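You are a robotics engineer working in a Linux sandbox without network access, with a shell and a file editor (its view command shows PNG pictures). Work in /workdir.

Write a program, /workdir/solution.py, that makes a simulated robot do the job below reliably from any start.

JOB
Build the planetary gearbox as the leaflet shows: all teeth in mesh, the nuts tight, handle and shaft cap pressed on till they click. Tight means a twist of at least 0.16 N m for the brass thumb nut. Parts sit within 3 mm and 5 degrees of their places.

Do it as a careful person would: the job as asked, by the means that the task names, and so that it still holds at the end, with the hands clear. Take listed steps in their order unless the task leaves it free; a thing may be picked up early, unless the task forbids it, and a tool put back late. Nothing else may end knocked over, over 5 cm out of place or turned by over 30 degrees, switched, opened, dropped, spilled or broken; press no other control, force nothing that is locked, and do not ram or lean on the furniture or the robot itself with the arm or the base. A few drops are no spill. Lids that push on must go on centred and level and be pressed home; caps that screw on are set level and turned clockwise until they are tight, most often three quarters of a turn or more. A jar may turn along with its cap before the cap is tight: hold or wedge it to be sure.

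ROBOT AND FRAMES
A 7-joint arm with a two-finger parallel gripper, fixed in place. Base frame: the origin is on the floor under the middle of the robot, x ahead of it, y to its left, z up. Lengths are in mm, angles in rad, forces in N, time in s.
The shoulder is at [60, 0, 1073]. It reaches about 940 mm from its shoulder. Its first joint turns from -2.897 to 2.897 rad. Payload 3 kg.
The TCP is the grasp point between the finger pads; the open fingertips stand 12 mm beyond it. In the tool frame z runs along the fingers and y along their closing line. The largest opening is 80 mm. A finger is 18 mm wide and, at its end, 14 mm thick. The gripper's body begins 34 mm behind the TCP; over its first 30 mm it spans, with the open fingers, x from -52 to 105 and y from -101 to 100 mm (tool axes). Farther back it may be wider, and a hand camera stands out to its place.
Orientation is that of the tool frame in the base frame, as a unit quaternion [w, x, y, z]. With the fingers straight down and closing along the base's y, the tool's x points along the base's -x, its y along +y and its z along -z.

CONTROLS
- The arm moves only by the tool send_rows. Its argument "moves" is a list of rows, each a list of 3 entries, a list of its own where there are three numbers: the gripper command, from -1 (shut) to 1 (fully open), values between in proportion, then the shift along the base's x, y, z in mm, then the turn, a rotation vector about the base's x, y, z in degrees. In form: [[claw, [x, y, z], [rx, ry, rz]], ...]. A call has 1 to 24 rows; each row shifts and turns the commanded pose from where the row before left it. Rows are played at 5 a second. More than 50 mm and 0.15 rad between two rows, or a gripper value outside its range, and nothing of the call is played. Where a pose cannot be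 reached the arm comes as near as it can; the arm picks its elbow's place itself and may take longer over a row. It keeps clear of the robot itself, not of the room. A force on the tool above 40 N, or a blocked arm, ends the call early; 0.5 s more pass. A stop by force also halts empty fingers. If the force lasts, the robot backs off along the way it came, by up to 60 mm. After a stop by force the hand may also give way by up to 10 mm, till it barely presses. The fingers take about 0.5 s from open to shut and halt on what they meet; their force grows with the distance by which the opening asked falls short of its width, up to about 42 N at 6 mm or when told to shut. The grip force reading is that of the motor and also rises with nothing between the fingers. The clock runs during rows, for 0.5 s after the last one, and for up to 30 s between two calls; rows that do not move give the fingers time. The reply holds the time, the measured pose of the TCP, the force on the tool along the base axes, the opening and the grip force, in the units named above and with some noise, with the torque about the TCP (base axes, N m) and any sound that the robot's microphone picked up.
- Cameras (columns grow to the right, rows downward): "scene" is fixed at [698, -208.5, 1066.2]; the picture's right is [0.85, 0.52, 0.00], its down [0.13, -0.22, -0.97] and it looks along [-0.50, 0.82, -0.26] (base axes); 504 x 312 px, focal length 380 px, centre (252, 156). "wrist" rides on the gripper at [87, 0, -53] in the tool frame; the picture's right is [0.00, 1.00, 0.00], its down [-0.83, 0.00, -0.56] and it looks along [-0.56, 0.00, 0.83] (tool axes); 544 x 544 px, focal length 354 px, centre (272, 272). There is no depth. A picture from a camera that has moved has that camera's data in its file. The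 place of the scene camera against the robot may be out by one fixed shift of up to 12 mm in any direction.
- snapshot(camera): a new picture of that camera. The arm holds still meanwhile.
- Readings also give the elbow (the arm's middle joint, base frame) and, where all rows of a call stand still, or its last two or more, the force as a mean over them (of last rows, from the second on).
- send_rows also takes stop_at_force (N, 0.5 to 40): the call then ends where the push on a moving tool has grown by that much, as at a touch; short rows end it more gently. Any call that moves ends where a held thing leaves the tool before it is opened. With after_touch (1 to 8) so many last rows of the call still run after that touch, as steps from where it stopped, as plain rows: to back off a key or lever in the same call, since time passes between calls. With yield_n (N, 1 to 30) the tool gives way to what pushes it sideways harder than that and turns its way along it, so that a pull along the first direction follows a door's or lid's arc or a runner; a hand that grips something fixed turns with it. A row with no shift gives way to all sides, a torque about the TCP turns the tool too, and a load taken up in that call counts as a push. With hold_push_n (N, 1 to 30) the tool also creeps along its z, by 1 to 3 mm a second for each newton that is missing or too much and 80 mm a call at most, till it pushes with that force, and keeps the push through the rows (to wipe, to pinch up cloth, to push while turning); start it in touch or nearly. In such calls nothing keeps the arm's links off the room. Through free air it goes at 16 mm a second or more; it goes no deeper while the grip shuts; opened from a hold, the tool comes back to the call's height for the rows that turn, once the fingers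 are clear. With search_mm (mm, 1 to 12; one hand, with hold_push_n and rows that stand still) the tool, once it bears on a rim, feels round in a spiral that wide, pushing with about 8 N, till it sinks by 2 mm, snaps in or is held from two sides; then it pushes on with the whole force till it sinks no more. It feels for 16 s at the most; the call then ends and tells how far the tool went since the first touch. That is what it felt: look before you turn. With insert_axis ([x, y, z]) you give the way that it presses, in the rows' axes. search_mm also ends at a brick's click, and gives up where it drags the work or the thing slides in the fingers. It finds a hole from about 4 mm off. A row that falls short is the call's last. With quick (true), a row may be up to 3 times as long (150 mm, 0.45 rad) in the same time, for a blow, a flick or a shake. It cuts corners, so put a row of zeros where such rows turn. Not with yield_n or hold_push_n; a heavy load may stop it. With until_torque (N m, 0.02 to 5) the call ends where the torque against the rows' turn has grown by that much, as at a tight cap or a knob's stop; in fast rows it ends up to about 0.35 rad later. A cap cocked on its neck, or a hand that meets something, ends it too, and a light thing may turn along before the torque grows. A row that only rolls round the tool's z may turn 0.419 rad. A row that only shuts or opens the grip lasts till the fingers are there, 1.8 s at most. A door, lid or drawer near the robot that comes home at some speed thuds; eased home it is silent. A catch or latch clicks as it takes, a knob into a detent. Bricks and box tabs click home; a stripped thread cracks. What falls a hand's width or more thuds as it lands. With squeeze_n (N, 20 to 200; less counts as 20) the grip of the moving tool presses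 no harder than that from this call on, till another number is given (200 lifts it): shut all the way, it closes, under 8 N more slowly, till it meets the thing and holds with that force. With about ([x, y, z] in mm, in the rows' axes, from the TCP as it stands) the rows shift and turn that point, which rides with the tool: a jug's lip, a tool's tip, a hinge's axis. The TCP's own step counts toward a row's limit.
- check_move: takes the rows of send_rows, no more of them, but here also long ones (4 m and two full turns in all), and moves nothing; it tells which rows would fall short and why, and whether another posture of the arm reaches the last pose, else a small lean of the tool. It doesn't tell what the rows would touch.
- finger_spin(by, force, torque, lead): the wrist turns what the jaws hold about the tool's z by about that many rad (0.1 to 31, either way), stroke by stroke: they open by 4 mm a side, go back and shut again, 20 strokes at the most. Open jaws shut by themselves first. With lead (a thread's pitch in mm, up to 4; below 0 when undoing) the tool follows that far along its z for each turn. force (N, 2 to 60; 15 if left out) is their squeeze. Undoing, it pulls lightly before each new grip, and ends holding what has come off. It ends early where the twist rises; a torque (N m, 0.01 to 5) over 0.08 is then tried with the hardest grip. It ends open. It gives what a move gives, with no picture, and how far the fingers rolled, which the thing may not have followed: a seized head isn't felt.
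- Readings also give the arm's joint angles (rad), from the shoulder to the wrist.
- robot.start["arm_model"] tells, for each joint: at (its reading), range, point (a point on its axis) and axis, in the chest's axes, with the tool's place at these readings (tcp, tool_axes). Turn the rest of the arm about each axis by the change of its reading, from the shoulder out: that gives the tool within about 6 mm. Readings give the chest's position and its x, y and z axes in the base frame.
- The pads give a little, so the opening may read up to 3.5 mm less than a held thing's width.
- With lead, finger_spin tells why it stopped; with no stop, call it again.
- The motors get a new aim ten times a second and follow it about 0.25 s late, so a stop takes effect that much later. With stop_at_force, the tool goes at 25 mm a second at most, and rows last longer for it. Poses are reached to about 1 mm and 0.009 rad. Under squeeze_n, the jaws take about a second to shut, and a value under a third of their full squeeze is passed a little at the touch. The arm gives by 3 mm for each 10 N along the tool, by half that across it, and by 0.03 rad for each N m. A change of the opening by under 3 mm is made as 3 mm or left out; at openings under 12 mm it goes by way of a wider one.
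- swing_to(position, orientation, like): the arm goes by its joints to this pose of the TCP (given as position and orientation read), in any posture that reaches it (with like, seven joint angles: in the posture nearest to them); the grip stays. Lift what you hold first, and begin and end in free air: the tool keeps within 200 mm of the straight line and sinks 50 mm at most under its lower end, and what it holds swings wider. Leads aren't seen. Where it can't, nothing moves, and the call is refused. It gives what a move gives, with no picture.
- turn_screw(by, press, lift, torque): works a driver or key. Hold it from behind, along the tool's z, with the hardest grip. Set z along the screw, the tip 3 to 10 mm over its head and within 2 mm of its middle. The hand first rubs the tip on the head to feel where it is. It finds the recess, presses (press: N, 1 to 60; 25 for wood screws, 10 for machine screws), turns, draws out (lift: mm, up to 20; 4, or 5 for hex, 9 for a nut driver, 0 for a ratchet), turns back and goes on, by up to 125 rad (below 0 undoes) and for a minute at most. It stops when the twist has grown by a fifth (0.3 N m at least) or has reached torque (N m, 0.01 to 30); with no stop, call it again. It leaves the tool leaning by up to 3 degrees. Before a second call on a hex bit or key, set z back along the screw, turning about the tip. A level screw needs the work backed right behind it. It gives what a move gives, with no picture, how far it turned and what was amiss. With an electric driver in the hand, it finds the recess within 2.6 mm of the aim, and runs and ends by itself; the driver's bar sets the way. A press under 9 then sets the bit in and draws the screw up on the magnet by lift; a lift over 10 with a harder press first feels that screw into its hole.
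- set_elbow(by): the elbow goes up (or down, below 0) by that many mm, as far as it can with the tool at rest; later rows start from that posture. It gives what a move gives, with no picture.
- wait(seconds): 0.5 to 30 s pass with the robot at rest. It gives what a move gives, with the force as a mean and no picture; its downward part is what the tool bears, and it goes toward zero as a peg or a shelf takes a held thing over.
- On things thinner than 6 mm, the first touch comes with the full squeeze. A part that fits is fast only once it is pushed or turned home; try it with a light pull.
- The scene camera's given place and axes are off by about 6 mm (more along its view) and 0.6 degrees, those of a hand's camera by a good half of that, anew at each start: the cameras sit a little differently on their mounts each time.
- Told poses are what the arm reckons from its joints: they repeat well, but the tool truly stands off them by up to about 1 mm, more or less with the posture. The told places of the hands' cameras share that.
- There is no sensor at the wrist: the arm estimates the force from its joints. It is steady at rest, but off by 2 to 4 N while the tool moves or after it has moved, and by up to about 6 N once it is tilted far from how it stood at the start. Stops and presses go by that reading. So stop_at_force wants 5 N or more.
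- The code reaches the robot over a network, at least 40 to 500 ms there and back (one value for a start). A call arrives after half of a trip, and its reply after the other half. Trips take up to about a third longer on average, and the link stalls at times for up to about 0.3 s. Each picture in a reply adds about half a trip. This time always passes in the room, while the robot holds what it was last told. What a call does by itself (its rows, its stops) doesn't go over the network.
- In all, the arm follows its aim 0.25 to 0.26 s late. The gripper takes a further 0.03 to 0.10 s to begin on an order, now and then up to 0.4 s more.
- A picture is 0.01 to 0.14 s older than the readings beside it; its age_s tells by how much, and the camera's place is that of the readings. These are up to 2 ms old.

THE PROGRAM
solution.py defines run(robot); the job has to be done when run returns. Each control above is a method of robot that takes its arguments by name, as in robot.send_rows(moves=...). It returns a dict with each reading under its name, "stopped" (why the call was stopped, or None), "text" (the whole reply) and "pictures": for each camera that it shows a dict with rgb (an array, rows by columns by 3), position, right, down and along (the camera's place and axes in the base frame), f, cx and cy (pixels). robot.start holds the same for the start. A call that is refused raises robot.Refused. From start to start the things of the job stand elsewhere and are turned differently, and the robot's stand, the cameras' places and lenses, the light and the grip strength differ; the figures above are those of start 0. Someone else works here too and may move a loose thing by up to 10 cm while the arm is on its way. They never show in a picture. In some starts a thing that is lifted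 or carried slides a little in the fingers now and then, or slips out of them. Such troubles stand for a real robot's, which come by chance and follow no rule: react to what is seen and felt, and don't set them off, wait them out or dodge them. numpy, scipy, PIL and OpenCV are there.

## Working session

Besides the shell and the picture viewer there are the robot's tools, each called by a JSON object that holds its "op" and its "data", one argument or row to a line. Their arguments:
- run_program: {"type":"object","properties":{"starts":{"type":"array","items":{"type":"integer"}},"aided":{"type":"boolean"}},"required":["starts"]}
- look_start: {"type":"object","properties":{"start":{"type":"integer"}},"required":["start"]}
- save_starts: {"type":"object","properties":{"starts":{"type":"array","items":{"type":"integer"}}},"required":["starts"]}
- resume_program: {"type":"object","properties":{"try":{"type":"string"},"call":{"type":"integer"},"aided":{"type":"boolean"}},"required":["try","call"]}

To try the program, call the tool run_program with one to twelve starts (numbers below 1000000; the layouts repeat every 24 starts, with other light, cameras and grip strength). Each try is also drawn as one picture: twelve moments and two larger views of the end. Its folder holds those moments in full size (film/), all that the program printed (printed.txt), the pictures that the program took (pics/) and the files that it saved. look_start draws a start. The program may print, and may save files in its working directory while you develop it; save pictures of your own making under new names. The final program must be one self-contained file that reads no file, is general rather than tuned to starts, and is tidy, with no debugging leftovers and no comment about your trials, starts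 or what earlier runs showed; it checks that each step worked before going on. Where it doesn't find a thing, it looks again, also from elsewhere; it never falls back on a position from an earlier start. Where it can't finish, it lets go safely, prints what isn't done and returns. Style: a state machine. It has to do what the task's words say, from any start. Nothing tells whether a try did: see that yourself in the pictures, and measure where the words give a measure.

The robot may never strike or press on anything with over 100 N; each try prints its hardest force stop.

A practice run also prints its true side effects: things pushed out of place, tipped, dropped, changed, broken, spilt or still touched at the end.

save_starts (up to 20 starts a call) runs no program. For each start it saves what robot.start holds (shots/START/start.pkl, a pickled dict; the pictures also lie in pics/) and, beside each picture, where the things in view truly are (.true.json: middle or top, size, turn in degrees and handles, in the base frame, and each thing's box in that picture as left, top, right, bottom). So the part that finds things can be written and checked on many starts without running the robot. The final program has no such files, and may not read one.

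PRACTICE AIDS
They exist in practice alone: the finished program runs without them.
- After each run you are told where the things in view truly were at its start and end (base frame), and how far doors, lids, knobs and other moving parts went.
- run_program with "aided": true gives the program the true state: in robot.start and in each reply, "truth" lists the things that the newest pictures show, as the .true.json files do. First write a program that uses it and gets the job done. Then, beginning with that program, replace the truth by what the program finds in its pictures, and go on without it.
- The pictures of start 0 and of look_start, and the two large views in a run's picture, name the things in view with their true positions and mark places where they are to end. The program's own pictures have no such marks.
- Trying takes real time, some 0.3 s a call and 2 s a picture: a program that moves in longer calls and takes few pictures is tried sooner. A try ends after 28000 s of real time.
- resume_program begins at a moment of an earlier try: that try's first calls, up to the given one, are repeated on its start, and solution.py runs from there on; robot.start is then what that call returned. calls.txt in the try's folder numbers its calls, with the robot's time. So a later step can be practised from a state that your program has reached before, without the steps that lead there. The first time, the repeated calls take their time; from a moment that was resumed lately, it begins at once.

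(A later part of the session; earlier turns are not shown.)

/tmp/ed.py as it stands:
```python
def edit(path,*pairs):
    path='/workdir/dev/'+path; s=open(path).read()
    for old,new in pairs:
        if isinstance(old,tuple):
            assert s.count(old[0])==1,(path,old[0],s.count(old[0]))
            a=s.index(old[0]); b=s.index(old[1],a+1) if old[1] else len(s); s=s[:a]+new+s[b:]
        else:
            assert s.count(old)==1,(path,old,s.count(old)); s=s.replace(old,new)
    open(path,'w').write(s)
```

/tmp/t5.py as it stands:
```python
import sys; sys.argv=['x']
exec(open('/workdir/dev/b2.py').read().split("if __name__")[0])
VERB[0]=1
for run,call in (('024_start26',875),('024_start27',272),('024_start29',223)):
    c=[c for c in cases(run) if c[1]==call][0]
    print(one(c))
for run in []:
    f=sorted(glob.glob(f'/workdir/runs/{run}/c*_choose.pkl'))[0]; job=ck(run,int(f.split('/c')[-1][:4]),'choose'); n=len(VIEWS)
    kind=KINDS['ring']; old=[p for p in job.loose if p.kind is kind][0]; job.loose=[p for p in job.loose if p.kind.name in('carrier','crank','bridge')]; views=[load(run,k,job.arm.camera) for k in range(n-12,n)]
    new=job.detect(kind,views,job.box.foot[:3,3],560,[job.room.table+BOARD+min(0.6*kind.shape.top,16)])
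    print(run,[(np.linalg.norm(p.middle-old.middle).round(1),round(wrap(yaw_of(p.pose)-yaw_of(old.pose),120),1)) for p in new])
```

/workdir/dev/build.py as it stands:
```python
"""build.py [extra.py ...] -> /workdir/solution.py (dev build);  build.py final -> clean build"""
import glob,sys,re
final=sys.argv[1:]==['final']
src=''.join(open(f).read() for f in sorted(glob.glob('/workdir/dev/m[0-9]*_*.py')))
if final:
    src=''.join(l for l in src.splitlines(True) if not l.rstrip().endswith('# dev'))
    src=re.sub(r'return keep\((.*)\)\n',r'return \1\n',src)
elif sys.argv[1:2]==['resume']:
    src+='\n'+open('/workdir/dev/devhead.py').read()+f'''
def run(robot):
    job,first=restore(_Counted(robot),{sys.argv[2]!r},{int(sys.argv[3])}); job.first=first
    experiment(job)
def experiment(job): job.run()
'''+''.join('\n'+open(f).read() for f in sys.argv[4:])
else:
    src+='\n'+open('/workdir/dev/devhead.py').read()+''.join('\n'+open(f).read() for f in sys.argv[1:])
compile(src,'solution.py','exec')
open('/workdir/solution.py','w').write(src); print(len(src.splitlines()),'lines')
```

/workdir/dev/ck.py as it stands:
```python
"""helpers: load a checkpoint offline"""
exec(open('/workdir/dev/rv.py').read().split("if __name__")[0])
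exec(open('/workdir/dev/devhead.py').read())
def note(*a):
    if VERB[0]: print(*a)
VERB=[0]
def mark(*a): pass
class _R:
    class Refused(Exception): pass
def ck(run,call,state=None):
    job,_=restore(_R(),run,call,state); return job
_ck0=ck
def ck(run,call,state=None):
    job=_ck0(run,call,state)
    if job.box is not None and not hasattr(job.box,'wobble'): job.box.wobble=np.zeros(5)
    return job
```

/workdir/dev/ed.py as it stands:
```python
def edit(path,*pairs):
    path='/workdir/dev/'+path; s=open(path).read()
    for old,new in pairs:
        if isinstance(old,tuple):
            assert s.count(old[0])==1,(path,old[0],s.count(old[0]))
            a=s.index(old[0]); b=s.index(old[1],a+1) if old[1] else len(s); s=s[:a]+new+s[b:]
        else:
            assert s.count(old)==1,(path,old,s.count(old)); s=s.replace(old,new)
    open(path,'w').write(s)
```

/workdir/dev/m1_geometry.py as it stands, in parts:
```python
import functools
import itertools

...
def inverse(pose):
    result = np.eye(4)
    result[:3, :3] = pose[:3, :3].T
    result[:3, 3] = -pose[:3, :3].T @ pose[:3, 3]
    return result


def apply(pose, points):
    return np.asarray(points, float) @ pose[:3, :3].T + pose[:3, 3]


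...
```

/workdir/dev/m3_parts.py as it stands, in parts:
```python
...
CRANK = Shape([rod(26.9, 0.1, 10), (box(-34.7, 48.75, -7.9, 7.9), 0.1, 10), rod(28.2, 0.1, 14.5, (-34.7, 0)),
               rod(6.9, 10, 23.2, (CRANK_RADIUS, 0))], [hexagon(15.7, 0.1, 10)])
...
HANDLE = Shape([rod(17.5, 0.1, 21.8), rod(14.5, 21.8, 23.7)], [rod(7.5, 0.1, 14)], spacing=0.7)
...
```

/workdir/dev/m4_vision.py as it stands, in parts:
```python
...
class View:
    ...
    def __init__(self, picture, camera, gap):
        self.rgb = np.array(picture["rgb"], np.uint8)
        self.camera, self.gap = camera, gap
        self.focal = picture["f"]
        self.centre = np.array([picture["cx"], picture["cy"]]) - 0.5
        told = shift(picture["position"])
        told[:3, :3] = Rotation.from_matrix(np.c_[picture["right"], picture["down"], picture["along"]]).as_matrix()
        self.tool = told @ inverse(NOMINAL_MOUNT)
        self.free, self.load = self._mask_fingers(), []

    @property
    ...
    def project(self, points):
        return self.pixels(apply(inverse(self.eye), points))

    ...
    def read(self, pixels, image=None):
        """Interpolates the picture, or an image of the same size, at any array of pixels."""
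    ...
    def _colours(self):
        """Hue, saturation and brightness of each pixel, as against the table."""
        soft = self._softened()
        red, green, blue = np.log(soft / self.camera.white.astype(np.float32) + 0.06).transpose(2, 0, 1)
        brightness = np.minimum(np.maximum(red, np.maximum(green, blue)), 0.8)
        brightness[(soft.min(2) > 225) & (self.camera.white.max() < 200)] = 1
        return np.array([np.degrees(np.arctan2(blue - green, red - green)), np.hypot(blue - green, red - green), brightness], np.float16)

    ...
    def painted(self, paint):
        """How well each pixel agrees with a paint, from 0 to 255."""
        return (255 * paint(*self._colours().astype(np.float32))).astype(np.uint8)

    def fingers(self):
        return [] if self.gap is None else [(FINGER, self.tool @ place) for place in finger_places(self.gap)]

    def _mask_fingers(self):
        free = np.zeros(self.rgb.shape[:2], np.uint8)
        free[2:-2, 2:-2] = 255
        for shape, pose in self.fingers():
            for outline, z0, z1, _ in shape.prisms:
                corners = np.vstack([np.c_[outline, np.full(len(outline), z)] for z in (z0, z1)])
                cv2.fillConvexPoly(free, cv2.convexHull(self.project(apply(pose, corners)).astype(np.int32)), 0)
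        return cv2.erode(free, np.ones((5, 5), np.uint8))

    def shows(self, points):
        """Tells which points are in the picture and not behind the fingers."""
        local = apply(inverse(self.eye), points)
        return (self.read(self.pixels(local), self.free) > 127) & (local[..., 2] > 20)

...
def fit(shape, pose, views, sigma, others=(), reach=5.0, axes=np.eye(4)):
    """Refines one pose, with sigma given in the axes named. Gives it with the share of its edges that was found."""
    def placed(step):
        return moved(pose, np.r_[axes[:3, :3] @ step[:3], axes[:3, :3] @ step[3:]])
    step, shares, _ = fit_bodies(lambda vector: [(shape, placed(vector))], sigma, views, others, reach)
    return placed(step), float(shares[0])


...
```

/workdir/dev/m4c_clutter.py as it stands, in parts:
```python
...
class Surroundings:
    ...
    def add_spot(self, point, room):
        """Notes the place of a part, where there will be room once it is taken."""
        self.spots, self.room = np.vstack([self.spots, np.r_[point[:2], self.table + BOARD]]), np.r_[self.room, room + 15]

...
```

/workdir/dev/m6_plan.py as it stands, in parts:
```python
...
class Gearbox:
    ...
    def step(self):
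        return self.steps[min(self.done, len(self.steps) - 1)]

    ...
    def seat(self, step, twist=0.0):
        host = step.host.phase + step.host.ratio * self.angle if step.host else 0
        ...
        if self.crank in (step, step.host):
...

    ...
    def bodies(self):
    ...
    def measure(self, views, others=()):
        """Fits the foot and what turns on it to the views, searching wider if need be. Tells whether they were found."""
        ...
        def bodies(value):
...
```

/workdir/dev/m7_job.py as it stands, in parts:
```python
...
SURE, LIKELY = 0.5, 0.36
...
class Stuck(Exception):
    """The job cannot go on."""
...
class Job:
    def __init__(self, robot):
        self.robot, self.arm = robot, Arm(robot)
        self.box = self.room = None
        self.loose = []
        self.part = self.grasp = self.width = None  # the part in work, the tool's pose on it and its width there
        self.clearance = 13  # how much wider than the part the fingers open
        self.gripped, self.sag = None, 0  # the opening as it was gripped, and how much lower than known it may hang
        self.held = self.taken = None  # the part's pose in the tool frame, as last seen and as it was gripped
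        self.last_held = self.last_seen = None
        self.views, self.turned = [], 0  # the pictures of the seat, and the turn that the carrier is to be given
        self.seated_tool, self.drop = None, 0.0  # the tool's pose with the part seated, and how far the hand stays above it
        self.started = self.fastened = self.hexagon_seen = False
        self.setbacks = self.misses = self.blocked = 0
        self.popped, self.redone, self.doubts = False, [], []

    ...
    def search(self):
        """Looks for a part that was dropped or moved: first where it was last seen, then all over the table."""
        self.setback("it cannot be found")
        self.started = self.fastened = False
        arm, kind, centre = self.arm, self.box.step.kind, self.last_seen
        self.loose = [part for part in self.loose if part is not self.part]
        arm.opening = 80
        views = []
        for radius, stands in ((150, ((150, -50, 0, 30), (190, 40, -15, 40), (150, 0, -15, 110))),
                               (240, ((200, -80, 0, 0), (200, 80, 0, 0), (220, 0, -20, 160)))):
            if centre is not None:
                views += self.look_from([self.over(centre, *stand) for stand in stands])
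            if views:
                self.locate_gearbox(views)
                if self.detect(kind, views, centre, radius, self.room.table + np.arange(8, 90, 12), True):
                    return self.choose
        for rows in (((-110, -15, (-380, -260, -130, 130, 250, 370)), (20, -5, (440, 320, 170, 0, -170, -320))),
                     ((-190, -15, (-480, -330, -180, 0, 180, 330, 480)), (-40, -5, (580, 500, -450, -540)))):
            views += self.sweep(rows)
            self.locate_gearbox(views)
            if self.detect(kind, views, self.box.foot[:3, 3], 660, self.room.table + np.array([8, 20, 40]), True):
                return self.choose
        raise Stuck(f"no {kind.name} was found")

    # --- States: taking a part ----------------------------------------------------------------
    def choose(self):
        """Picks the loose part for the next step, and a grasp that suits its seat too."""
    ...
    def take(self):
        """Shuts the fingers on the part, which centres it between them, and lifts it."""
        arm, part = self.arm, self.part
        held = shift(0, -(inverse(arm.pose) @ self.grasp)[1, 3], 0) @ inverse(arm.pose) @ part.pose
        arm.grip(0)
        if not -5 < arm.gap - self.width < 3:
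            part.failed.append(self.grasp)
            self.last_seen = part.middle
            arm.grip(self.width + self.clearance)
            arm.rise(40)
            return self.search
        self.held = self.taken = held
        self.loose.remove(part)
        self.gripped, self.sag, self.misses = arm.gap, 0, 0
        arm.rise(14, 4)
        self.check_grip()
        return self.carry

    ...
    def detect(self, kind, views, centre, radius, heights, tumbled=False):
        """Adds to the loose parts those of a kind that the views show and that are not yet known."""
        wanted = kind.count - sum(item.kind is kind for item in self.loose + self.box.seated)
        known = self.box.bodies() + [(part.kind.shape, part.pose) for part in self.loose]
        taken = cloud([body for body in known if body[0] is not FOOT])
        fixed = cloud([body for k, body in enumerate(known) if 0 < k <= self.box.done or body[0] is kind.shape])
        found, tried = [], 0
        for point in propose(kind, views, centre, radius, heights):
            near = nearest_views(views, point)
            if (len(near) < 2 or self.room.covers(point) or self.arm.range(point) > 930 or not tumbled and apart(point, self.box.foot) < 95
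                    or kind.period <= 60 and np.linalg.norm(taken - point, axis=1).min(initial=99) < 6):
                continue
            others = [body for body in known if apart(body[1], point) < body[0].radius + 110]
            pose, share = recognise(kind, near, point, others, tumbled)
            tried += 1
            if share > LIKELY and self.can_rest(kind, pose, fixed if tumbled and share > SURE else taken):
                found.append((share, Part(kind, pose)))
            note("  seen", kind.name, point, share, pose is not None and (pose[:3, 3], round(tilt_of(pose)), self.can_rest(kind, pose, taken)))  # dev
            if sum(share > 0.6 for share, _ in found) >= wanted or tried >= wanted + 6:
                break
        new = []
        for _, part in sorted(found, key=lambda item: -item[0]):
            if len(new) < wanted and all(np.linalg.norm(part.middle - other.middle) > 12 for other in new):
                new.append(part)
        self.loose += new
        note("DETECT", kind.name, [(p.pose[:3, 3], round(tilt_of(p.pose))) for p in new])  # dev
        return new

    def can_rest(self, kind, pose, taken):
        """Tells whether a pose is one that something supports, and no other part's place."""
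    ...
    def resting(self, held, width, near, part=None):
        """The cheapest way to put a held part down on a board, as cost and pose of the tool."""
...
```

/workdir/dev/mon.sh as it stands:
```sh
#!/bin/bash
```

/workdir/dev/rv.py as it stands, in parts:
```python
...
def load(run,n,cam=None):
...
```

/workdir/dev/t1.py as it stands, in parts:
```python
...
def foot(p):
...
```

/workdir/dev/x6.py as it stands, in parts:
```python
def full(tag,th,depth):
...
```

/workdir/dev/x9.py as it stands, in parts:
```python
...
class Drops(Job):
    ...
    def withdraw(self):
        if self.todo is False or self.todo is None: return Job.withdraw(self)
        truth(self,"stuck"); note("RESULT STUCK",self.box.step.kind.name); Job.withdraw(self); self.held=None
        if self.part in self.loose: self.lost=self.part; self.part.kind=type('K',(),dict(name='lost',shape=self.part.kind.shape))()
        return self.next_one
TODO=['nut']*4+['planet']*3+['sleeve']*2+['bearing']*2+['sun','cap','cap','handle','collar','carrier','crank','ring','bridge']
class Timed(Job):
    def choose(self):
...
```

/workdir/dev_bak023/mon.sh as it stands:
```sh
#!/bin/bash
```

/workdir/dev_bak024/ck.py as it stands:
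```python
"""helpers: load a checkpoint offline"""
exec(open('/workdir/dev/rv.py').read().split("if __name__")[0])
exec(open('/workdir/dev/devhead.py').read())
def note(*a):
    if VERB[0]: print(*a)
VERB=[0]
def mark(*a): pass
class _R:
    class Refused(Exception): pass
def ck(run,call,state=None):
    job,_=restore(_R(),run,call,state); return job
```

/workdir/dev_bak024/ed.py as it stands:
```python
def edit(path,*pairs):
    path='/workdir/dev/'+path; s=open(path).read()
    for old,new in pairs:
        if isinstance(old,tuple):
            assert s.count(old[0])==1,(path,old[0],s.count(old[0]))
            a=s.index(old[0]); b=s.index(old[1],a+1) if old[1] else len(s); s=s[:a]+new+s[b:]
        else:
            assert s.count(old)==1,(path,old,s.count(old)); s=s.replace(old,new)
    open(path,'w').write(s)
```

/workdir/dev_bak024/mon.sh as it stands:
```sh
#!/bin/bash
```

```bash
cd /workdir; cat > /tmp/e5.py <<'EOF'
exec(open('/workdir/dev/ed.py').read())
edit('m1_geometry.py',('import functools\n','import copy\nimport functools\n'))
edit('m4_vision.py',
('''        self.free, self.load = self._mask_fingers(), []
''','''        self.free = cv2.erode(255 - self._covered(self.fingers()), np.ones((5, 5), np.uint8), borderValue=0)
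        self.load, self.paintable = [], True
'''),
('''return (255 * paint(*self._colours().astype(np.float32))).astype(np.uint8)
''','''return (255 * paint(*self._colours().astype(np.float32)) * self.paintable).astype(np.uint8)

    def without(self, body, others):
        """A copy in which no paint is seen on a body, except where the other bodies may stand before it."""
        view = copy.copy(self)
        view.paintable = self._covered([body]) <= self._covered(others)
        return view
'''),
(('    def _mask_fingers(self):','    def shows('),'''    def _covered(self, bodies):
        """A mask of the pixels that the bodies cover, holes and all."""
        mask = np.zeros(self.rgb.shape[:2], np.uint8)
        for shape, pose in bodies:
            for outline, z0, z1, _ in shape.prisms:
                corners = np.vstack([np.c_[outline, np.full(len(outline), z)] for z in (z0, z1)])
                cv2.fillConvexPoly(mask, cv2.convexHull(self.project(apply(pose, corners)).astype(np.int32)), 255)
        return mask

'''))
edit('m7_job.py',
('''        found, tried = [], 0
''','''        if kind.shape is HANDLE:
            views = [view.without(known[0], known[1:]) if view.shows(known[0][1][:3, 3]) else view for view in views]
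        found, tried = [], 0
'''),
('''            if share > LIKELY and self.can_rest(kind, pose, fixed if tumbled and share > SURE else taken):
''','''            share -= 0.12 * sum(np.linalg.norm(place - point) < 22 for place in self.missed)
            if share > LIKELY and self.can_rest(kind, pose, fixed if tumbled and share > SURE else taken):
'''),
('''        self.loose = [part for part in self.loose if part is not self.part]
''','''        if self.part in self.loose:
            self.loose.remove(self.part)
            self.missed.append(self.part.middle)
'''),
('''        raise Stuck(f"no {kind.name} was found")
''','''        if self.missed:
            self.missed = []
            return self.search
        raise Stuck(f"no {kind.name} was found")
'''),
('''        self.loose = []
''','''        self.loose, self.missed = [], []  # the parts that lie about, and where one was looked for in vain
'''),
('''        self.held = self.taken = held
''','''        self.held = self.taken = held
        self.missed = []
'''))
EOF
python /tmp/e5.py; cat >> dev/ck.py <<'EOF'
_ck1=ck
def ck(run,call,state=None):
    job=_ck1(run,call,state)
    if not hasattr(job,'missed'): job.missed=[]
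    return job
EOF
sed -i "s/^for run,call in .*/for run,call in (('024_start29',657),('024_start26',409),('024_start27',555)):/" /tmp/t5.py;  python /tmp/t5.py | grep -v "^BOX\|^DETECT"| sed 's/array//g; s/np\.//g' | cut -c1-150
```

```text
  seen handle [268.5  290.6  771.85] 0.19873547737831473 (([268.94, 288.74, 742.65]), 0, True_)
  seen handle [370.5  440.6  819.85] 0.17661501055863443 (([372.19, 442.52, 796.41]), 0, False_)
  seen handle [400.5  452.6  747.85] 0.7231430542183638 (([408.69, 446.33, 749.7 ]), 90, True_)
29  657 v183 handle   2s [405. 458. 750.] 90 | 
  seen handle [657.    11.5  771.72] 0.7797092049911503 (([657.61,  10.63, 748.79]), 0, True_)
26  409 v109 handle   1s [658.  11. 761.] 0 | 
  seen handle [603.6 468.9 771.6] 0.7979264676220597 (([605.64, 468.3 , 748.93]), 0, True_)
27  555 v168 handle   1s [606. 468. 761.] 0 | 
```

```bash
cd /workdir; cat > /tmp/e6.py <<'EOF'
exec(open('/workdir/dev/ed.py').read())
edit('m7_job.py',("[view.without(known[0], known[1:]) if view.shows(known[0][1][:3, 3]) else view for view in views]","[view.without(known[0], known[1:]) for view in views]"))
EOF
python /tmp/e6.py; cat > /tmp/t7.py <<'EOF'
exec(open('/workdir/dev/ck.py').read())
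import re
for run in ('024_start0','024_start4','024_start7','022_start2','022_start6'):
    L=open(f'/workdir/runs/{run}/log.txt').read().split('\n'); prev=None
    for i,l in enumerate(L):
        if l.startswith('===== align handle'):
            call=int(l.split()[-1]); n=int(next(x for x in L[i:] if x.startswith('VIEW')).split()[1])
            try: job=ck(run,call,'align')
            except Exception as e: print(run,call,'no ck'); continue
            box=job.box; v=load(run,n,job.arm.camera); v.load=[(HANDLE,v.tool@job.held)]
            for w in job.views:
                w.paintable=True
            if job.views and prev is not None: box.wobble=prev
            views=job.views[:1]+[v]; old=[x for x in L[i:i+6] if x.startswith('BOX')]
            s0=box.seat(box.step)[:3,3].copy(); ok=box.measure(views); prev=box.wobble; w=box.wobble.copy(); s1=box.seat(box.step)[:3,3].copy()
            sh=fit(CRANK,box.seat(box.crank),views,[.001]*6,[b for b in box.bodies() if b[0] is not CRANK],3)[1]
            print(run,call,n,len(views),ok,'wobble',w,'seat',s0,s1,'share',round(sh,2),'old',old and old[-1].split('] [')[1].split(']')[0].split()[-2:])
EOF
python /tmp/t7.py
```

```text
024_start0 758 137 1 True wobble [ 0.2  -0.26 -0.36  0.27 -0.12] seat [368.59 610.97 813.82] [369.   611.14 813.97] share 0.61 old ['0.39', '0.5']
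024_start0 760 138 2 True wobble [-0.14 -0.49 -0.18  0.13  0.3 ] seat [369.37 610.76 813.94] [368.77 610.75 813.74] share 0.56 old ['0.4', '0.45']
024_start7 966 138 1 True wobble [ 0.21  0.19 -0.51 -0.03  0.15] seat [378.99 602.75 813.96] [379.14 602.68 813.54] share 0.74 old ['0.68', '0.67']
024_start7 968 139 2 True wobble [ 0.27  0.17 -0.5  -0.15  0.09] seat [379.15 602.72 813.52] [379.16 602.78 813.51] share 0.71 old ['0.64', '0.67']
024_start7 981 141 1 True wobble [-0.08 -0.35 -0.5  -0.02  0.02] seat [378.82 600.81 813.86] [379.18 601.47 813.59] share 0.74 old ['0.45', '0.7']
024_start7 983 142 2 True wobble [-0.03 -0.41 -0.45  0.11  0.01] seat [379.33 602.25 813.58] [379.21 601.46 813.57] share 0.73 old ['0.45', '0.69']
024_start7 998 144 1 True wobble [ 0.09 -0.59 -0.5  -0.27  0.16] seat [379.55 605.41 813.78] [380.64 606.05 813.33] share 0.72 old ['0.34', '0.62']
024_start7 1000 145 2 True wobble [ 0.06 -0.69 -0.39 -0.26  0.24] seat [380.81 606.52 813.34] [380.71 605.82 813.6 ] share 0.69 old ['0.4', '0.59']
024_start7 1028 149 1 True wobble [-0.09 -0.62 -0.48 -0.31  0.16] seat [380.17 606.76 813.98] [381.14 607.32 813.2 ] share 0.7 old ['0.32', '0.6']
024_start7 1030 150 2 True wobble [-0.1  -0.66 -0.43 -0.31  0.12] seat [381.26 607.63 813.19] [381.19 607.42 813.36] share 0.63 old ['0.4', '0.56']
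024_start7 1041 152 1 True wobble [-0.11 -0.59 -0.58 -0.17  0.03] seat [380.6  607.35 813.95] [380.98 607.39 813.28] share 0.72 old ['0.33', '0.59']
024_start7 1043 153 2 True wobble [-0.2  -0.66 -0.38 -0.09  0.02] seat [381.21 608.04 813.27] [380.98 607.28 813.55] share 0.69 old ['0.35', '0.61']
024_start7 1055 155 1 True wobble [-0.33  0.06 -0.48 -0.24  0.07] seat [380.23 606.79 814.06] [380.38 607.95 813.36] share 0.7 old ['0.37', '0.64']
024_start7 1057 156 2 True wobble [-0.36  0.01 -0.4  -0.2   0.18] seat [380.16 607.29 813.34] [380.39 607.82 813.55] share 0.7 old ['0.43', '0.64']
024_start7 1085 160 1 True wobble [-0.45 -0.58 -0.44 -0.11 -0.02] seat [382.17 611.89 814.13] [383.03 612.82 813.39] share 0.7 old ['0.28', '0.63']
024_start7 1091 163 1 True wobble [-0.45 -0.59 -0.45 -0.06  0.16] seat [382.93 612.95 813.84] [383.32 612.85 813.55] share 0.68 old ['0.28', '0.61']
024_start7 1097 166 1 True wobble [-0.44 -0.62 -0.47 -0.07  0.08] seat [382.87 612.99 813.96] [383.24 612.86 813.45] share 0.7 old ['0.23', '0.62']
024_start7 1103 169 1 True wobble [-0.47 -0.57 -0.44 -0.17  0.09] seat [382.9  612.89 813.91] [383.29 612.78 813.3 ] share 0.69 old ['0.27', '0.6']
024_start7 1109 172 1 True wobble [-0.39 -0.58 -0.51 -0.11  0.07] seat [382.8  612.91 813.96] [383.34 612.76 813.21] share 0.68 old ['0.24', '0.61']
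022_start2 548 121 1 True wobble [ 0.36 -0.9  -0.18  0.34 -0.1 ] seat [683.48 274.64 814.09] [684.1  275.38 813.66] share 0.73 old ['0.4', '0.4']
022_start2 550 122 2 True wobble [ 0.32 -0.75 -0.22 -0.15 -0.2 ] seat [684.39 275.1  813.72] [684.13 275.09 813.92] share 0.67 old ['0.43', '0.44']
022_start6 630 137 1 True wobble [ 0.15  0.24  0.07 -0.22  0.11] seat [387.85 511.59 813.4 ] [388.17 511.48 813.26] share 0.69 old ['0.61', '0.29']
022_start6 632 138 2 True wobble [ 0.   -0.08 -0.07 -0.79 -0.42] seat [388.03 511.59 813.23] [387.83 511.5  813.65] share 0.64 old ['0.61', '0.39']
```

```bash
cd /workdir; ls mon.txt; pgrep -f mon.sh; grep -n "Mem\|" /dev/null; python dev/lg.py 024_start4 | tail -4 | cut -c1-300; cat > /tmp/t8.py <<'EOF'
exec(open('/workdir/dev/ck.py').read())
import time,resource
# smoke test of planning with the new code on checkpoints
for run in ('024_start0','024_start7'):
    for f in sorted(glob.glob(f'/workdir/runs/{run}/c*_choose.pkl'))[::2]:
        job=ck(run,int(f.split('/c')[-1][:4]),'choose'); t=time.process_time()
        if job.box.done==len(job.box.steps): continue
        s=job.choose(); r=None
        if s.__name__ in('approach','tell_ends'):
            held=inverse(job.grasp)@job.part.pose; job.loose.remove(job.part); job.room.add_spot(job.part.middle,job.part.kind.shape.radius)
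            r=job.resting(held,job.width,job.box.foot[:3,3])
        print(job.box.step.kind.name,s.__name__,r and round(r[0]),round(time.process_time()-t,1),end=' | ')
    print()
print(resource.getrusage(0).ru_maxrss/1000)
EOF
python /tmp/t8.py
```

```text
 804 t1366 crank: sight <the sun's hexagon cann>
 808 t1374 crank: sight <the sun's hexagon cann>
 812 t1381 crank: sight <the sun's hexagon cann>
 816 t1389 crank: sight <the sun's hexagon cann> withd repor
collar approach 80 2.1 | bearing approach 82 5.9 | bearing approach 83 2.7 | planet approach 80 4.4 | planet approach 81 3.4 | planet approach 199 1.8 | sun approach 80 0.5 | sleeve approach 80 0.7 | bridge approach 82 0.7 | nut approach 80 1.2 | crank sight_hexagon None 0.0 | cap tell_ends 80 0.8 | handle steer None 0.0 | handle approach 101 15.3 | 
collar approach 80 2.6 | carrier approach 81 2.3 | bearing steer None 0.1 | bearing approach 82 2.7 | ring approach 80 4.0 | planet approach 80 0.5 | planet approach 81 4.1 | sun approach 80 0.3 | sleeve approach 80 1.0 | bridge approach 82 0.6 | nut approach 80 1.9 | crank sight_hexagon None 0.0 | cap tell_ends 80 0.3 | handle steer None 0.0 | handle approach 97 14.8 | handle approach 80 0.9 | 
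130.648ls: cannot access 'mon.txt': No such file or directory
```

```bash
cd /workdir; python dev/build.py; cp -r dev dev_bak025; (setsid nohup bash dev/mon.sh >/dev/null 2>&1 &)
```

```text
2442 lines
```

{"op": "run_program", "data": {
  "starts": [50,51,28,53,30,31,32,33,34,35]
}}

```text
start 50: the program ran to its end; ended at 1713 s after 747 calls; force stops 0; side effects: none; picture: runs/025_start50/film.png
truly, at the start (base frame, mm): gearbox foot middle [656.0, 245.0, 783.0], turned -97.0 degrees; thrust collar middle [607.0, 454.0, 752.0], turned -3.0 degrees; planet carrier middle [725.0, 431.0, 760.0], turned 1.0 degrees; ring gear middle [679.0, 561.0, 755.0], turned -91.0 degrees; planet gear middle [493.0, 604.0, 760.0], turned -91.0 degrees; planet bearing middle [557.0, 552.0, 755.0], turned -91.0 degrees; planet gear middle [491.0, 529.0, 760.0], turned -91.0 degrees; planet bearing middle [555.0, 497.0, 755.0], turned -91.0 degrees; planet gear middle [486.0, 437.0, 760.0], turned -37.0 degrees; sun gear middle [709.0, 51.0, 773.0], turned 83.0 degrees; gearbox bridge middle [708.0, -78.0, 758.0], turned -90.0 degrees; spacer sleeve middle [544.0, -148.0, 755.0], turned 116.0 degrees; spacer sleeve middle [600.0, -147.0, 755.0], turned 27.0 degrees; spacer sleeve middle [642.0, 72.0, 755.0], turned 43.0 degrees; gearbox crank middle [575.0, -73.0, 760.0], turned -66.0 degrees; brass thumb nut middle [492.0, 14.0, 754.0], turned -105.0 degrees
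truly, at the end (base frame, mm): gearbox foot middle [656.0, 245.0, 783.0], turned -97.0 degrees; planet carrier middle [649.0, 246.0, 772.0], turned -103.0 degrees; ring gear middle [650.0, 237.0, 773.0], turned 143.0 degrees; planet gear middle [621.0, 253.0, 778.0], turned -128.0 degrees; planet gear middle [666.0, 210.0, 778.0], turned -160.0 degrees; planet gear middle [681.0, 271.0, 778.0], turned -40.0 degrees; sun gear middle [656.0, 245.0, 790.0], turned 57.0 degrees; gearbox bridge middle [674.0, 243.0, 798.0], turned -97.0 degrees; spacer sleeve middle [627.0, 313.0, 787.0], turned 158.0 degrees; spacer sleeve middle [729.0, 235.0, 787.0], turned 89.0 degrees; spacer sleeve middle [611.0, 185.0, 787.0], turned 65.0 degrees; gearbox crank middle [655.0, 245.0, 816.0], turned -2.0 degrees; brass thumb nut middle [611.0, 186.0, 808.0], turned -10.0 degrees; brass thumb nut middle [730.0, 236.0, 808.0], turned 11.0 degrees; brass thumb nut middle [627.0, 313.0, 808.0], turned 57.0 degrees; crank handle middle [695.0, 243.0, 826.0], turned 13.0 degrees
All parts of the gearbox are fitted.

start 51: the program ran to its end; ended at 1182 s after 706 calls; force stops 0; side effects: none; picture: runs/025_start51/film.png
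truly, at the start (base frame, mm): gearbox foot middle [491.0, 598.0, 783.0], turned 53.0 degrees; thrust collar middle [248.0, 583.0, 752.0], turned 166.0 degrees; planet carrier middle [368.0, 705.0, 760.0], turned 122.0 degrees; ring gear middle [256.0, 844.0, 755.0], turned 145.0 degrees; planet gear middle [91.0, 747.0, 760.0], turned -19.0 degrees; planet gear middle [168.0, 677.0, 760.0], turned -45.0 degrees; planet bearing middle [235.0, 702.0, 755.0], turned -45.0 degrees; planet gear middle [221.0, 624.0, 760.0], turned -45.0 degrees; sun gear middle [675.0, 543.0, 773.0], turned 140.0 degrees; gearbox bridge middle [731.0, 402.0, 758.0], turned -41.0 degrees; spacer sleeve middle [552.0, 335.0, 755.0], turned -135.0 degrees; spacer sleeve middle [591.0, 459.0, 755.0], turned 74.0 degrees; spacer sleeve middle [497.0, 394.0, 755.0], turned 125.0 degrees; gearbox crank middle [668.0, 287.0, 760.0], turned -41.0 degrees; brass thumb nut middle [493.0, 310.0, 754.0], turned -149.0 degrees; brass thumb nut middle [565.0, 378.0, 754.0], turned -145.0 degrees
truly, at the end (base frame, mm): gearbox foot middle [491.0, 598.0, 783.0], turned 53.0 degrees; planet carrier middle [493.0, 605.0, 772.0], turned 167.0 degrees; ring gear middle [483.0, 603.0, 773.0], turned 53.0 degrees; planet gear middle [456.0, 587.0, 778.0], turned -37.0 degrees; planet gear middle [518.0, 573.0, 778.0], turned -7.0 degrees; planet gear middle [500.0, 633.0, 778.0], turned -38.0 degrees; sun gear middle [491.0, 598.0, 790.0], turned 142.0 degrees; gearbox bridge middle [477.0, 609.0, 798.0], turned 53.0 degrees; spacer sleeve middle [432.0, 642.0, 787.0], turned -107.0 degrees; spacer sleeve middle [483.0, 524.0, 787.0], turned 78.0 degrees; spacer sleeve middle [559.0, 627.0, 787.0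], turned -84.0 degrees; gearbox crank middle [491.0, 598.0, 816.0], turned 18.0 degrees; brass thumb nut middle [559.0, 627.0, 808.0], turned -61.0 degrees; brass thumb nut middle [432.0, 642.0, 808.0], turned -41.0 degrees; brass thumb nut middle [483.0, 524.0, 808.0], turned 99.0 degrees; crank handle middle [529.0, 610.0, 826.0], turned -8.0 degrees
All parts of the gearbox are fitted.

start 28: the program ran to its end; ended at 1424 s after 777 calls; force stops 0; side effects: none; picture: runs/025_start28/film.png
truly, at the start (base frame, mm): gearbox foot middle [402.0, 515.0, 783.0], turned -45.0 degrees; thrust collar middle [134.0, 571.0, 752.0], turned -155.0 degrees; planet carrier middle [291.0, 628.0, 760.0], turned -106.0 degrees; ring gear middle [203.0, 765.0, 755.0], turned -45.0 degrees; planet bearing middle [87.0, 709.0, 755.0], turned -45.0 degrees; planet gear middle [45.0, 660.0, 760.0], turned -45.0 degrees; planet bearing middle [126.0, 670.0, 755.0], turned -45.0 degrees; planet gear middle [98.0, 607.0, 760.0], turned -45.0 degrees; planet bearing middle [165.0, 631.0, 755.0], turned -45.0 degrees; planet gear middle [165.0, 524.0, 760.0], turned -93.0 degrees; sun gear middle [575.0, 417.0, 773.0], turned 10.0 degrees; gearbox bridge middle [670.0, 336.0, 758.0], turned -45.0 degrees; spacer sleeve middle [496.0, 388.0, 755.0], turned -122.0 degrees; spacer sleeve middle [558.0, 250.0, 755.0], turned -48.0 degrees; spacer sleeve middle [534.0, 354.0, 755.0], turned 56.0 degrees; gearbox crank middle [395.0, 312.0, 760.0], turned 179.0 degrees
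truly, at the end (base frame, mm): gearbox foot middle [403.0, 515.0, 783.0], turned -45.0 degrees; planet carrier middle [397.0, 510.0, 772.0], turned -48.0 degrees; ring gear middle [409.0, 522.0, 773.0], turned -45.0 degrees; planet gear middle [395.0, 550.0, 778.0], turned -59.0 degrees; planet gear middle [376.0, 490.0, 778.0], turned -88.0 degrees; planet gear middle [438.0, 504.0, 778.0], turned -148.0 degrees; sun gear middle [403.0, 515.0, 790.0], turned 40.0 degrees; gearbox bridge middle [416.0, 528.0, 798.0], turned -45.0 degrees; spacer sleeve middle [421.0, 443.0, 787.0], turned -93.0 degrees; spacer sleeve middle [455.0, 566.0, 787.0], turned -15.0 degrees; spacer sleeve middle [332.0, 534.0, 787.0], turned 57.0 degrees; gearbox crank middle [403.0, 515.0, 816.0], turned -78.0 degrees; brass thumb nut middle [331.0, 534.0, 808.0], turned 111.0 degrees; brass thumb nut middle [421.0, 443.0, 808.0], turned 61.0 degrees; brass thumb nut middle [455.0, 567.0, 808.0], turned -92.0 degrees; crank handle middle [411.0, 476.0, 826.0], turned 85.0 degrees
All parts of the gearbox are fitted.

start 53: the program ran to its end; ended at 1247 s after 705 calls; force stops 0; side effects: none; picture: runs/025_start53/film.png
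truly, at the start (base frame, mm): gearbox foot middle [399.0, 561.0, 783.0], turned 144.0 degrees; thrust collar middle [210.0, 695.0, 752.0], turned -39.0 degrees; planet carrier middle [280.0, 732.0, 766.0], turned 135.0 degrees; ring gear middle [168.0, 800.0, 755.0], turned -45.0 degrees; planet bearing middle [52.0, 745.0, 755.0], turned -45.0 degrees; planet gear middle [-23.0, 759.0, 752.0], turned 148.0 degrees; planet bearing middle [91.0, 706.0, 755.0], turned -45.0 degrees; planet gear middle [62.0, 642.0, 760.0], turned -45.0 degrees; planet bearing middle [130.0, 667.0, 755.0], turned -45.0 degrees; planet gear middle [96.0, 581.0, 760.0], turned 87.0 degrees; sun gear middle [576.0, 486.0, 773.0], turned 151.0 degrees; gearbox bridge middle [616.0, 362.0, 758.0], turned -45.0 degrees; spacer sleeve middle [436.0, 416.0, 755.0], turned 137.0 degrees; spacer sleeve middle [474.0, 208.0, 755.0], turned -87.0 degrees; spacer sleeve middle [512.0, 400.0, 755.0], turned 77.0 degrees; gearbox crank middle [545.0, 252.0, 760.0], turned -45.0 degrees
truly, at the end (base frame, mm): gearbox foot middle [400.0, 561.0, 783.0], turned 145.0 degrees; planet carrier middle [403.0, 568.0, 772.0], turned 152.0 degrees; ring gear middle [409.0, 560.0, 773.0], turned -96.0 degrees; planet gear middle [419.0, 531.0, 778.0], turned 145.0 degrees; planet gear middle [364.0, 560.0, 778.0], turned -96.0 degrees; planet gear middle [416.0, 593.0, 778.0], turned 55.0 degrees; sun gear middle [400.0, 561.0, 790.0], turned 177.0 degrees; gearbox bridge middle [392.0, 578.0, 798.0], turned 25.0 degrees; spacer sleeve middle [473.0, 554.0, 787.0], turned -61.0 degrees; spacer sleeve middle [357.0, 501.0, 787.0], turned 33.0 degrees; gearbox crank middle [400.0, 561.0, 816.0], turned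 -123.0 degrees; brass thumb nut middle [473.0, 554.0, 808.0], turned 35.0 degrees; brass thumb nut middle [357.0, 501.0, 808.0], turned 94.0 degrees; brass thumb nut middle [369.0, 628.0, 808.0], turned 157.0 degrees; crank handle middle [378.0, 528.0, 826.0], turned 80.0 degrees; shaft cap middle [400.0, 561.0, 824.0], turned -94.0 degrees
All parts of the gearbox are fitted.

start 30: the program ran to its end; ended at 1172 s after 624 calls; force stops 0; side effects: none; picture: runs/025_start30/film.png
truly, at the start (base frame, mm): gearbox foot middle [366.0, 479.0, 783.0], turned -45.0 degrees; thrust collar middle [194.0, 537.0, 752.0], turned -116.0 degrees; planet carrier middle [243.0, 617.0, 760.0], turned 161.0 degrees; ring gear middle [142.0, 763.0, 755.0], turned 37.0 degrees; planet bearing middle [52.0, 674.0, 755.0], turned -45.0 degrees; planet gear middle [-11.0, 715.0, 752.0], turned 173.0 degrees; planet bearing middle [91.0, 635.0, 755.0], turned -45.0 degrees; planet gear middle [1.0, 585.0, 760.0], turned 119.0 degrees; planet bearing middle [129.0, 596.0, 755.0], turned -45.0 degrees; planet gear middle [102.0, 498.0, 760.0], turned 141.0 degrees; sun gear middle [526.0, 385.0, 773.0], turned 24.0 degrees; gearbox bridge middle [616.0, 291.0, 758.0], turned -45.0 degrees; spacer sleeve middle [420.0, 273.0, 755.0], turned -29.0 degrees; spacer sleeve middle [447.0, 355.0, 755.0], turned 116.0 degrees; spacer sleeve middle [434.0, 313.0, 755.0], turned 120.0 degrees; gearbox crank middle [544.0, 181.0, 760.0], turned -45.0 degrees
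truly, at the end (base frame, mm): gearbox foot middle [367.0, 479.0, 783.0], turned -45.0 degrees; planet carrier middle [365.0, 486.0, 772.0], turned -160.0 degrees; ring gear middle [374.0, 486.0, 773.0], turned -45.0 degrees; planet gear middle [354.0, 513.0, 778.0], turned 138.0 degrees; planet gear middle [403.0, 473.0, 778.0], turned 49.0 degrees; planet gear middle [345.0, 451.0, 778.0], turned 109.0 degrees; sun gear middle [367.0, 479.0, 790.0], turned 40.0 degrees; gearbox bridge middle [380.0, 492.0, 798.0], turned -45.0 degrees; spacer sleeve middle [386.0, 407.0, 787.0], turned 19.0 degrees; spacer sleeve middle [296.0, 498.0, 787.0], turned 156.0 degrees; spacer sleeve middle [420.0, 531.0, 787.0], turned 127.0 degrees; gearbox crank middle [367.0, 479.0, 816.0], turned 42.0 degrees; brass thumb nut middle [420.0, 531.0, 808.0], turned 82.0 degrees; brass thumb nut middle [296.0, 499.0, 808.0], turned 37.0 degrees; brass thumb nut middle [386.0, 408.0, 808.0], turned 57.0 degrees; crank handle middle [396.0, 506.0, 826.0], turned -8.0 degrees
All parts of the gearbox are fitted.

start 31: the program ran to its end; ended at 1372 s after 691 calls; force stops 0; side effects: none; picture: runs/025_start31/film.png
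truly, at the start (base frame, mm): gearbox foot middle [418.0, 595.0, 783.0], turned -39.0 degrees; thrust collar middle [225.0, 663.0, 752.0], turned -176.0 degrees; planet carrier middle [281.0, 753.0, 760.0], turned -69.0 degrees; ring gear middle [162.0, 842.0, 755.0], turned -37.0 degrees; planet bearing middle [55.0, 772.0, 755.0], turned -37.0 degrees; planet gear middle [-8.0, 771.0, 757.0], turned 72.0 degrees; planet bearing middle [98.0, 738.0, 755.0], turned -37.0 degrees; planet gear middle [79.0, 671.0, 760.0], turned -37.0 degrees; planet bearing middle [142.0, 705.0, 755.0], turned -37.0 degrees; planet gear middle [139.0, 626.0, 760.0], turned -37.0 degrees; sun gear middle [576.0, 547.0, 773.0], turned -177.0 degrees; gearbox bridge middle [652.0, 397.0, 758.0], turned -45.0 degrees; spacer sleeve middle [411.0, 357.0, 755.0], turned -53.0 degrees; spacer sleeve middle [488.0, 464.0, 755.0], turned 118.0 degrees; spacer sleeve middle [520.0, 354.0, 755.0], turned -45.0 degrees; gearbox crank middle [596.0, 307.0, 760.0], turned 140.0 degrees
truly, at the end (base frame, mm): gearbox foot middle [418.0, 595.0, 783.0], turned -39.0 degrees; planet carrier middle [413.0, 589.0, 772.0], turned -35.0 degrees; ring gear middle [421.0, 586.0, 773.0], turned -159.0 degrees; planet gear middle [454.0, 592.0, 778.0], turned 53.0 degrees; planet gear middle [397.0, 565.0, 778.0], turned -64.0 degrees; planet gear middle [402.0, 627.0, 778.0], turned -35.0 degrees; sun gear middle [418.0, 595.0, 790.0], turned -136.0 degrees; gearbox bridge middle [429.0, 609.0, 798.0], turned -39.0 degrees; spacer sleeve middle [464.0, 652.0, 787.0], turned -43.0 degrees; spacer sleeve middle [444.0, 525.0, 787.0], turned 87.0 degrees; spacer sleeve middle [345.0, 606.0, 787.0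], turned -4.0 degrees; gearbox crank middle [418.0, 595.0, 816.0], turned -75.0 degrees; brass thumb nut middle [345.0, 607.0, 808.0], turned -66.0 degrees; brass thumb nut middle [444.0, 525.0, 808.0], turned -18.0 degrees; brass thumb nut middle [465.0, 652.0, 808.0], turned -52.0 degrees; crank handle middle [428.0, 556.0, 826.0], turned 89.0 degrees
All parts of the gearbox are fitted.

start 32: the program ran to its end; ended at 1304 s after 664 calls; force stops 0; side effects: none; picture: runs/025_start32/film.png
truly, at the start (base frame, mm): gearbox foot middle [381.0, 433.0, 783.0], turned 120.0 degrees; thrust collar middle [241.0, 516.0, 752.0], turned -78.0 degrees; planet carrier middle [283.0, 579.0, 760.0], turned -48.0 degrees; ring gear middle [203.0, 694.0, 755.0], turned -45.0 degrees; planet bearing middle [87.0, 638.0, 755.0], turned -45.0 degrees; planet gear middle [32.0, 679.0, 752.0], turned -146.0 degrees; planet bearing middle [126.0, 600.0, 755.0], turned -45.0 degrees; planet gear middle [74.0, 511.0, 760.0], turned -75.0 degrees; planet bearing middle [165.0, 561.0, 755.0], turned -45.0 degrees; planet gear middle [183.0, 494.0, 760.0], turned 70.0 degrees; sun gear middle [578.0, 366.0, 773.0], turned -45.0 degrees; gearbox bridge middle [652.0, 255.0, 758.0], turned -45.0 degrees; spacer sleeve middle [466.0, 218.0, 755.0], turned 163.0 degrees; spacer sleeve middle [458.0, 299.0, 755.0], turned -54.0 degrees; spacer sleeve middle [561.0, 411.0, 755.0], turned -13.0 degrees; gearbox crank middle [586.0, 112.0, 760.0], turned -39.0 degrees
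truly, at the end (base frame, mm): gearbox foot middle [380.0, 432.0, 783.0], turned 118.0 degrees; planet carrier middle [380.0, 424.0, 772.0], turned 6.0 degrees; ring gear middle [387.0, 427.0, 773.0], turned -122.0 degrees; planet gear middle [383.0, 397.0, 778.0], turned 179.0 degrees; planet gear middle [346.0, 447.0, 778.0], turned -151.0 degrees; planet gear middle [408.0, 453.0, 778.0], turned 59.0 degrees; sun gear middle [379.0, 431.0, 790.0], turned -32.0 degrees; gearbox bridge middle [380.0, 450.0, 798.0], turned -2.0 degrees; spacer sleeve middle [314.0, 396.0, 787.0], turned -164.0 degrees; spacer sleeve middle [443.0, 392.0, 787.0], turned -46.0 degrees; gearbox crank middle [379.0, 431.0, 816.0], turned 88.0 degrees; brass thumb nut middle [315.0, 397.0, 808.0], turned 9.0 degrees; brass thumb nut middle [382.0, 506.0, 808.0], turned 135.0 degrees; brass thumb nut middle [443.0, 393.0, 808.0], turned -87.0 degrees; crank handle middle [380.0, 471.0, 826.0], turned 84.0 degrees; shaft cap middle [380.0, 432.0, 824.0], turned -81.0 degrees
All parts of the gearbox are fitted.

start 33: the program ran to its end; ended at 1334 s after 690 calls; force stops 0; side effects: none; picture: runs/025_start33/film.png
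truly, at the start (base frame, mm): gearbox foot middle [490.0, 590.0, 783.0], turned -45.0 degrees; thrust collar middle [277.0, 665.0, 752.0], turned -170.0 degrees; planet carrier middle [364.0, 712.0, 760.0], turned 132.0 degrees; ring gear middle [274.0, 835.0, 755.0], turned -45.0 degrees; planet gear middle [114.0, 813.0, 756.0], turned -64.0 degrees; planet gear middle [89.0, 723.0, 760.0], turned 7.0 degrees; planet bearing middle [236.0, 702.0, 755.0], turned -45.0 degrees; planet gear middle [165.0, 650.0, 760.0], turned -162.0 degrees; sun gear middle [684.0, 529.0, 773.0], turned -164.0 degrees; gearbox bridge middle [722.0, 397.0, 758.0], turned -45.0 degrees; spacer sleeve middle [600.0, 416.0, 755.0], turned 57.0 degrees; spacer sleeve middle [550.0, 454.0, 755.0], turned -141.0 degrees; spacer sleeve middle [571.0, 390.0, 755.0], turned 130.0 degrees; gearbox crank middle [643.0, 268.0, 760.0], turned 157.0 degrees; brass thumb nut middle [489.0, 409.0, 754.0], turned -163.0 degrees; brass thumb nut middle [606.0, 357.0, 754.0], turned 17.0 degrees
truly, at the end (base frame, mm): gearbox foot middle [489.0, 591.0, 783.0], turned -45.0 degrees; planet carrier middle [496.0, 588.0, 772.0], turned 69.0 degrees; ring gear middle [496.0, 597.0, 773.0], turned -45.0 degrees; planet gear middle [522.0, 578.0, 778.0], turned -78.0 degrees; planet gear middle [461.0, 568.0, 778.0], turned -18.0 degrees; planet gear middle [484.0, 626.0, 778.0], turned -168.0 degrees; sun gear middle [489.0, 591.0, 790.0], turned -130.0 degrees; gearbox bridge middle [472.0, 596.0, 798.0], turned 75.0 degrees; spacer sleeve middle [542.0, 643.0, 787.0], turned -107.0 degrees; spacer sleeve middle [418.0, 609.0, 787.0], turned -145.0 degrees; spacer sleeve middle [509.0, 519.0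, 787.0], turned -167.0 degrees; gearbox crank middle [489.0, 591.0, 816.0], turned -74.0 degrees; brass thumb nut middle [508.0, 519.0, 808.0], turned -108.0 degrees; brass thumb nut middle [542.0, 643.0, 808.0], turned 87.0 degrees; brass thumb nut middle [418.0, 610.0, 808.0], turned -106.0 degrees; crank handle middle [501.0, 553.0, 826.0], turned 39.0 degrees
All parts of the gearbox are fitted.

start 34: the program ran to its end; ended at 1129 s after 649 calls; force stops 0; side effects: none; picture: runs/025_start34/film.png
truly, at the start (base frame, mm): gearbox foot middle [343.0, 598.0, 783.0], turned -48.0 degrees; thrust collar middle [104.0, 597.0, 752.0], turned -81.0 degrees; planet carrier middle [269.0, 780.0, 760.0], turned -116.0 degrees; ring gear middle [141.0, 850.0, 755.0], turned -47.0 degrees; planet bearing middle [23.0, 798.0, 755.0], turned -47.0 degrees; planet gear middle [-61.0, 791.0, 757.0], turned 166.0 degrees; planet bearing middle [61.0, 758.0, 755.0], turned -47.0 degrees; planet gear middle [75.0, 644.0, 760.0], turned 125.0 degrees; planet bearing middle [99.0, 718.0, 755.0], turned -47.0 degrees; planet gear middle [170.0, 718.0, 760.0], turned -72.0 degrees; sun gear middle [439.0, 493.0, 773.0], turned 61.0 degrees; gearbox bridge middle [581.0, 397.0, 758.0], turned -45.0 degrees; spacer sleeve middle [384.0, 419.0, 755.0], turned -45.0 degrees; spacer sleeve middle [352.0, 403.0, 755.0], turned -51.0 degrees; spacer sleeve middle [485.0, 213.0, 755.0], turned -3.0 degrees; gearbox crank middle [459.0, 315.0, 760.0], turned 147.0 degrees
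truly, at the end (base frame, mm): gearbox foot middle [343.0, 598.0, 783.0], turned -48.0 degrees; planet carrier middle [342.0, 605.0, 772.0], turned -173.0 degrees; ring gear middle [345.0, 588.0, 773.0], turned -168.0 degrees; planet gear middle [376.0, 583.0, 778.0], turned -170.0 degrees; planet gear middle [339.0, 634.0, 778.0], turned 131.0 degrees; planet gear middle [314.0, 576.0, 778.0], turned -81.0 degrees; sun gear middle [343.0, 597.0, 790.0], turned 47.0 degrees; gearbox bridge middle [357.0, 610.0, 798.0], turned -47.0 degrees; spacer sleeve middle [397.0, 647.0, 787.0], turned -52.0 degrees; spacer sleeve middle [272.0, 620.0, 787.0], turned 49.0 degrees; gearbox crank middle [343.0, 597.0, 816.0], turned 44.0 degrees; brass thumb nut middle [273.0, 620.0, 808.0], turned 118.0 degrees; brass thumb nut middle [398.0, 648.0, 808.0], turned 18.0 degrees; brass thumb nut middle [359.0, 525.0, 808.0], turned -111.0 degrees; crank handle middle [371.0, 625.0, 826.0], turned 79.0 degrees; shaft cap middle [343.0, 598.0, 824.0], turned 61.0 degrees
All parts of the gearbox are fitted.

start 35: the program ran to its end; ended at 1326 s after 651 calls; force stops 0; side effects: none; picture: runs/025_start35/film.png
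truly, at the start (base frame, mm): gearbox foot middle [402.0, 586.0, 783.0], turned -57.0 degrees; thrust collar middle [208.0, 665.0, 752.0], turned -137.0 degrees; planet carrier middle [292.0, 719.0, 760.0], turned 150.0 degrees; ring gear middle [211.0, 842.0, 755.0], turned -46.0 degrees; planet gear middle [10.0, 774.0, 758.0], turned -159.0 degrees; planet gear middle [122.0, 671.0, 760.0], turned 19.0 degrees; planet gear middle [173.0, 602.0, 760.0], turned 43.0 degrees; sun gear middle [563.0, 522.0, 773.0], turned 135.0 degrees; gearbox bridge middle [652.0, 397.0, 758.0], turned -45.0 degrees; spacer sleeve middle [521.0, 406.0, 755.0], turned 26.0 degrees; spacer sleeve middle [518.0, 469.0, 755.0], turned -30.0 degrees; spacer sleeve middle [487.0, 440.0, 755.0], turned 156.0 degrees; gearbox crank middle [559.0, 316.0, 760.0], turned -35.0 degrees; brass thumb nut middle [412.0, 363.0, 754.0], turned -45.0 degrees; brass thumb nut middle [462.0, 330.0, 754.0], turned -48.0 degrees; brass thumb nut middle [490.0, 285.0, 754.0], turned -45.0 degrees
truly, at the end (base frame, mm): gearbox foot middle [403.0, 586.0, 783.0], turned -58.0 degrees; planet carrier middle [402.0, 594.0, 772.0], turned -168.0 degrees; ring gear middle [411.0, 592.0, 773.0], turned -58.0 degrees; planet gear middle [437.0, 575.0, 778.0], turned 180.0 degrees; planet gear middle [396.0, 622.0, 778.0], turned -3.0 degrees; planet gear middle [376.0, 562.0, 778.0], turned 29.0 degrees; sun gear middle [403.0, 586.0, 790.0], turned 162.0 degrees; gearbox bridge middle [419.0, 597.0, 798.0], turned -58.0 degrees; spacer sleeve middle [466.0, 626.0, 787.0], turned 51.0 degrees; spacer sleeve middle [338.0, 621.0, 787.0], turned -7.0 degrees; spacer sleeve middle [406.0, 513.0, 787.0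], turned 145.0 degrees; gearbox crank middle [403.0, 586.0, 816.0], turned 46.0 degrees; brass thumb nut middle [465.0, 626.0, 808.0], turned 42.0 degrees; brass thumb nut middle [337.0, 621.0, 808.0], turned 47.0 degrees; brass thumb nut middle [406.0, 513.0, 808.0], turned 68.0 degrees; crank handle middle [431.0, 615.0, 826.0], turned -20.0 degrees
All parts of the gearbox are fitted.
```

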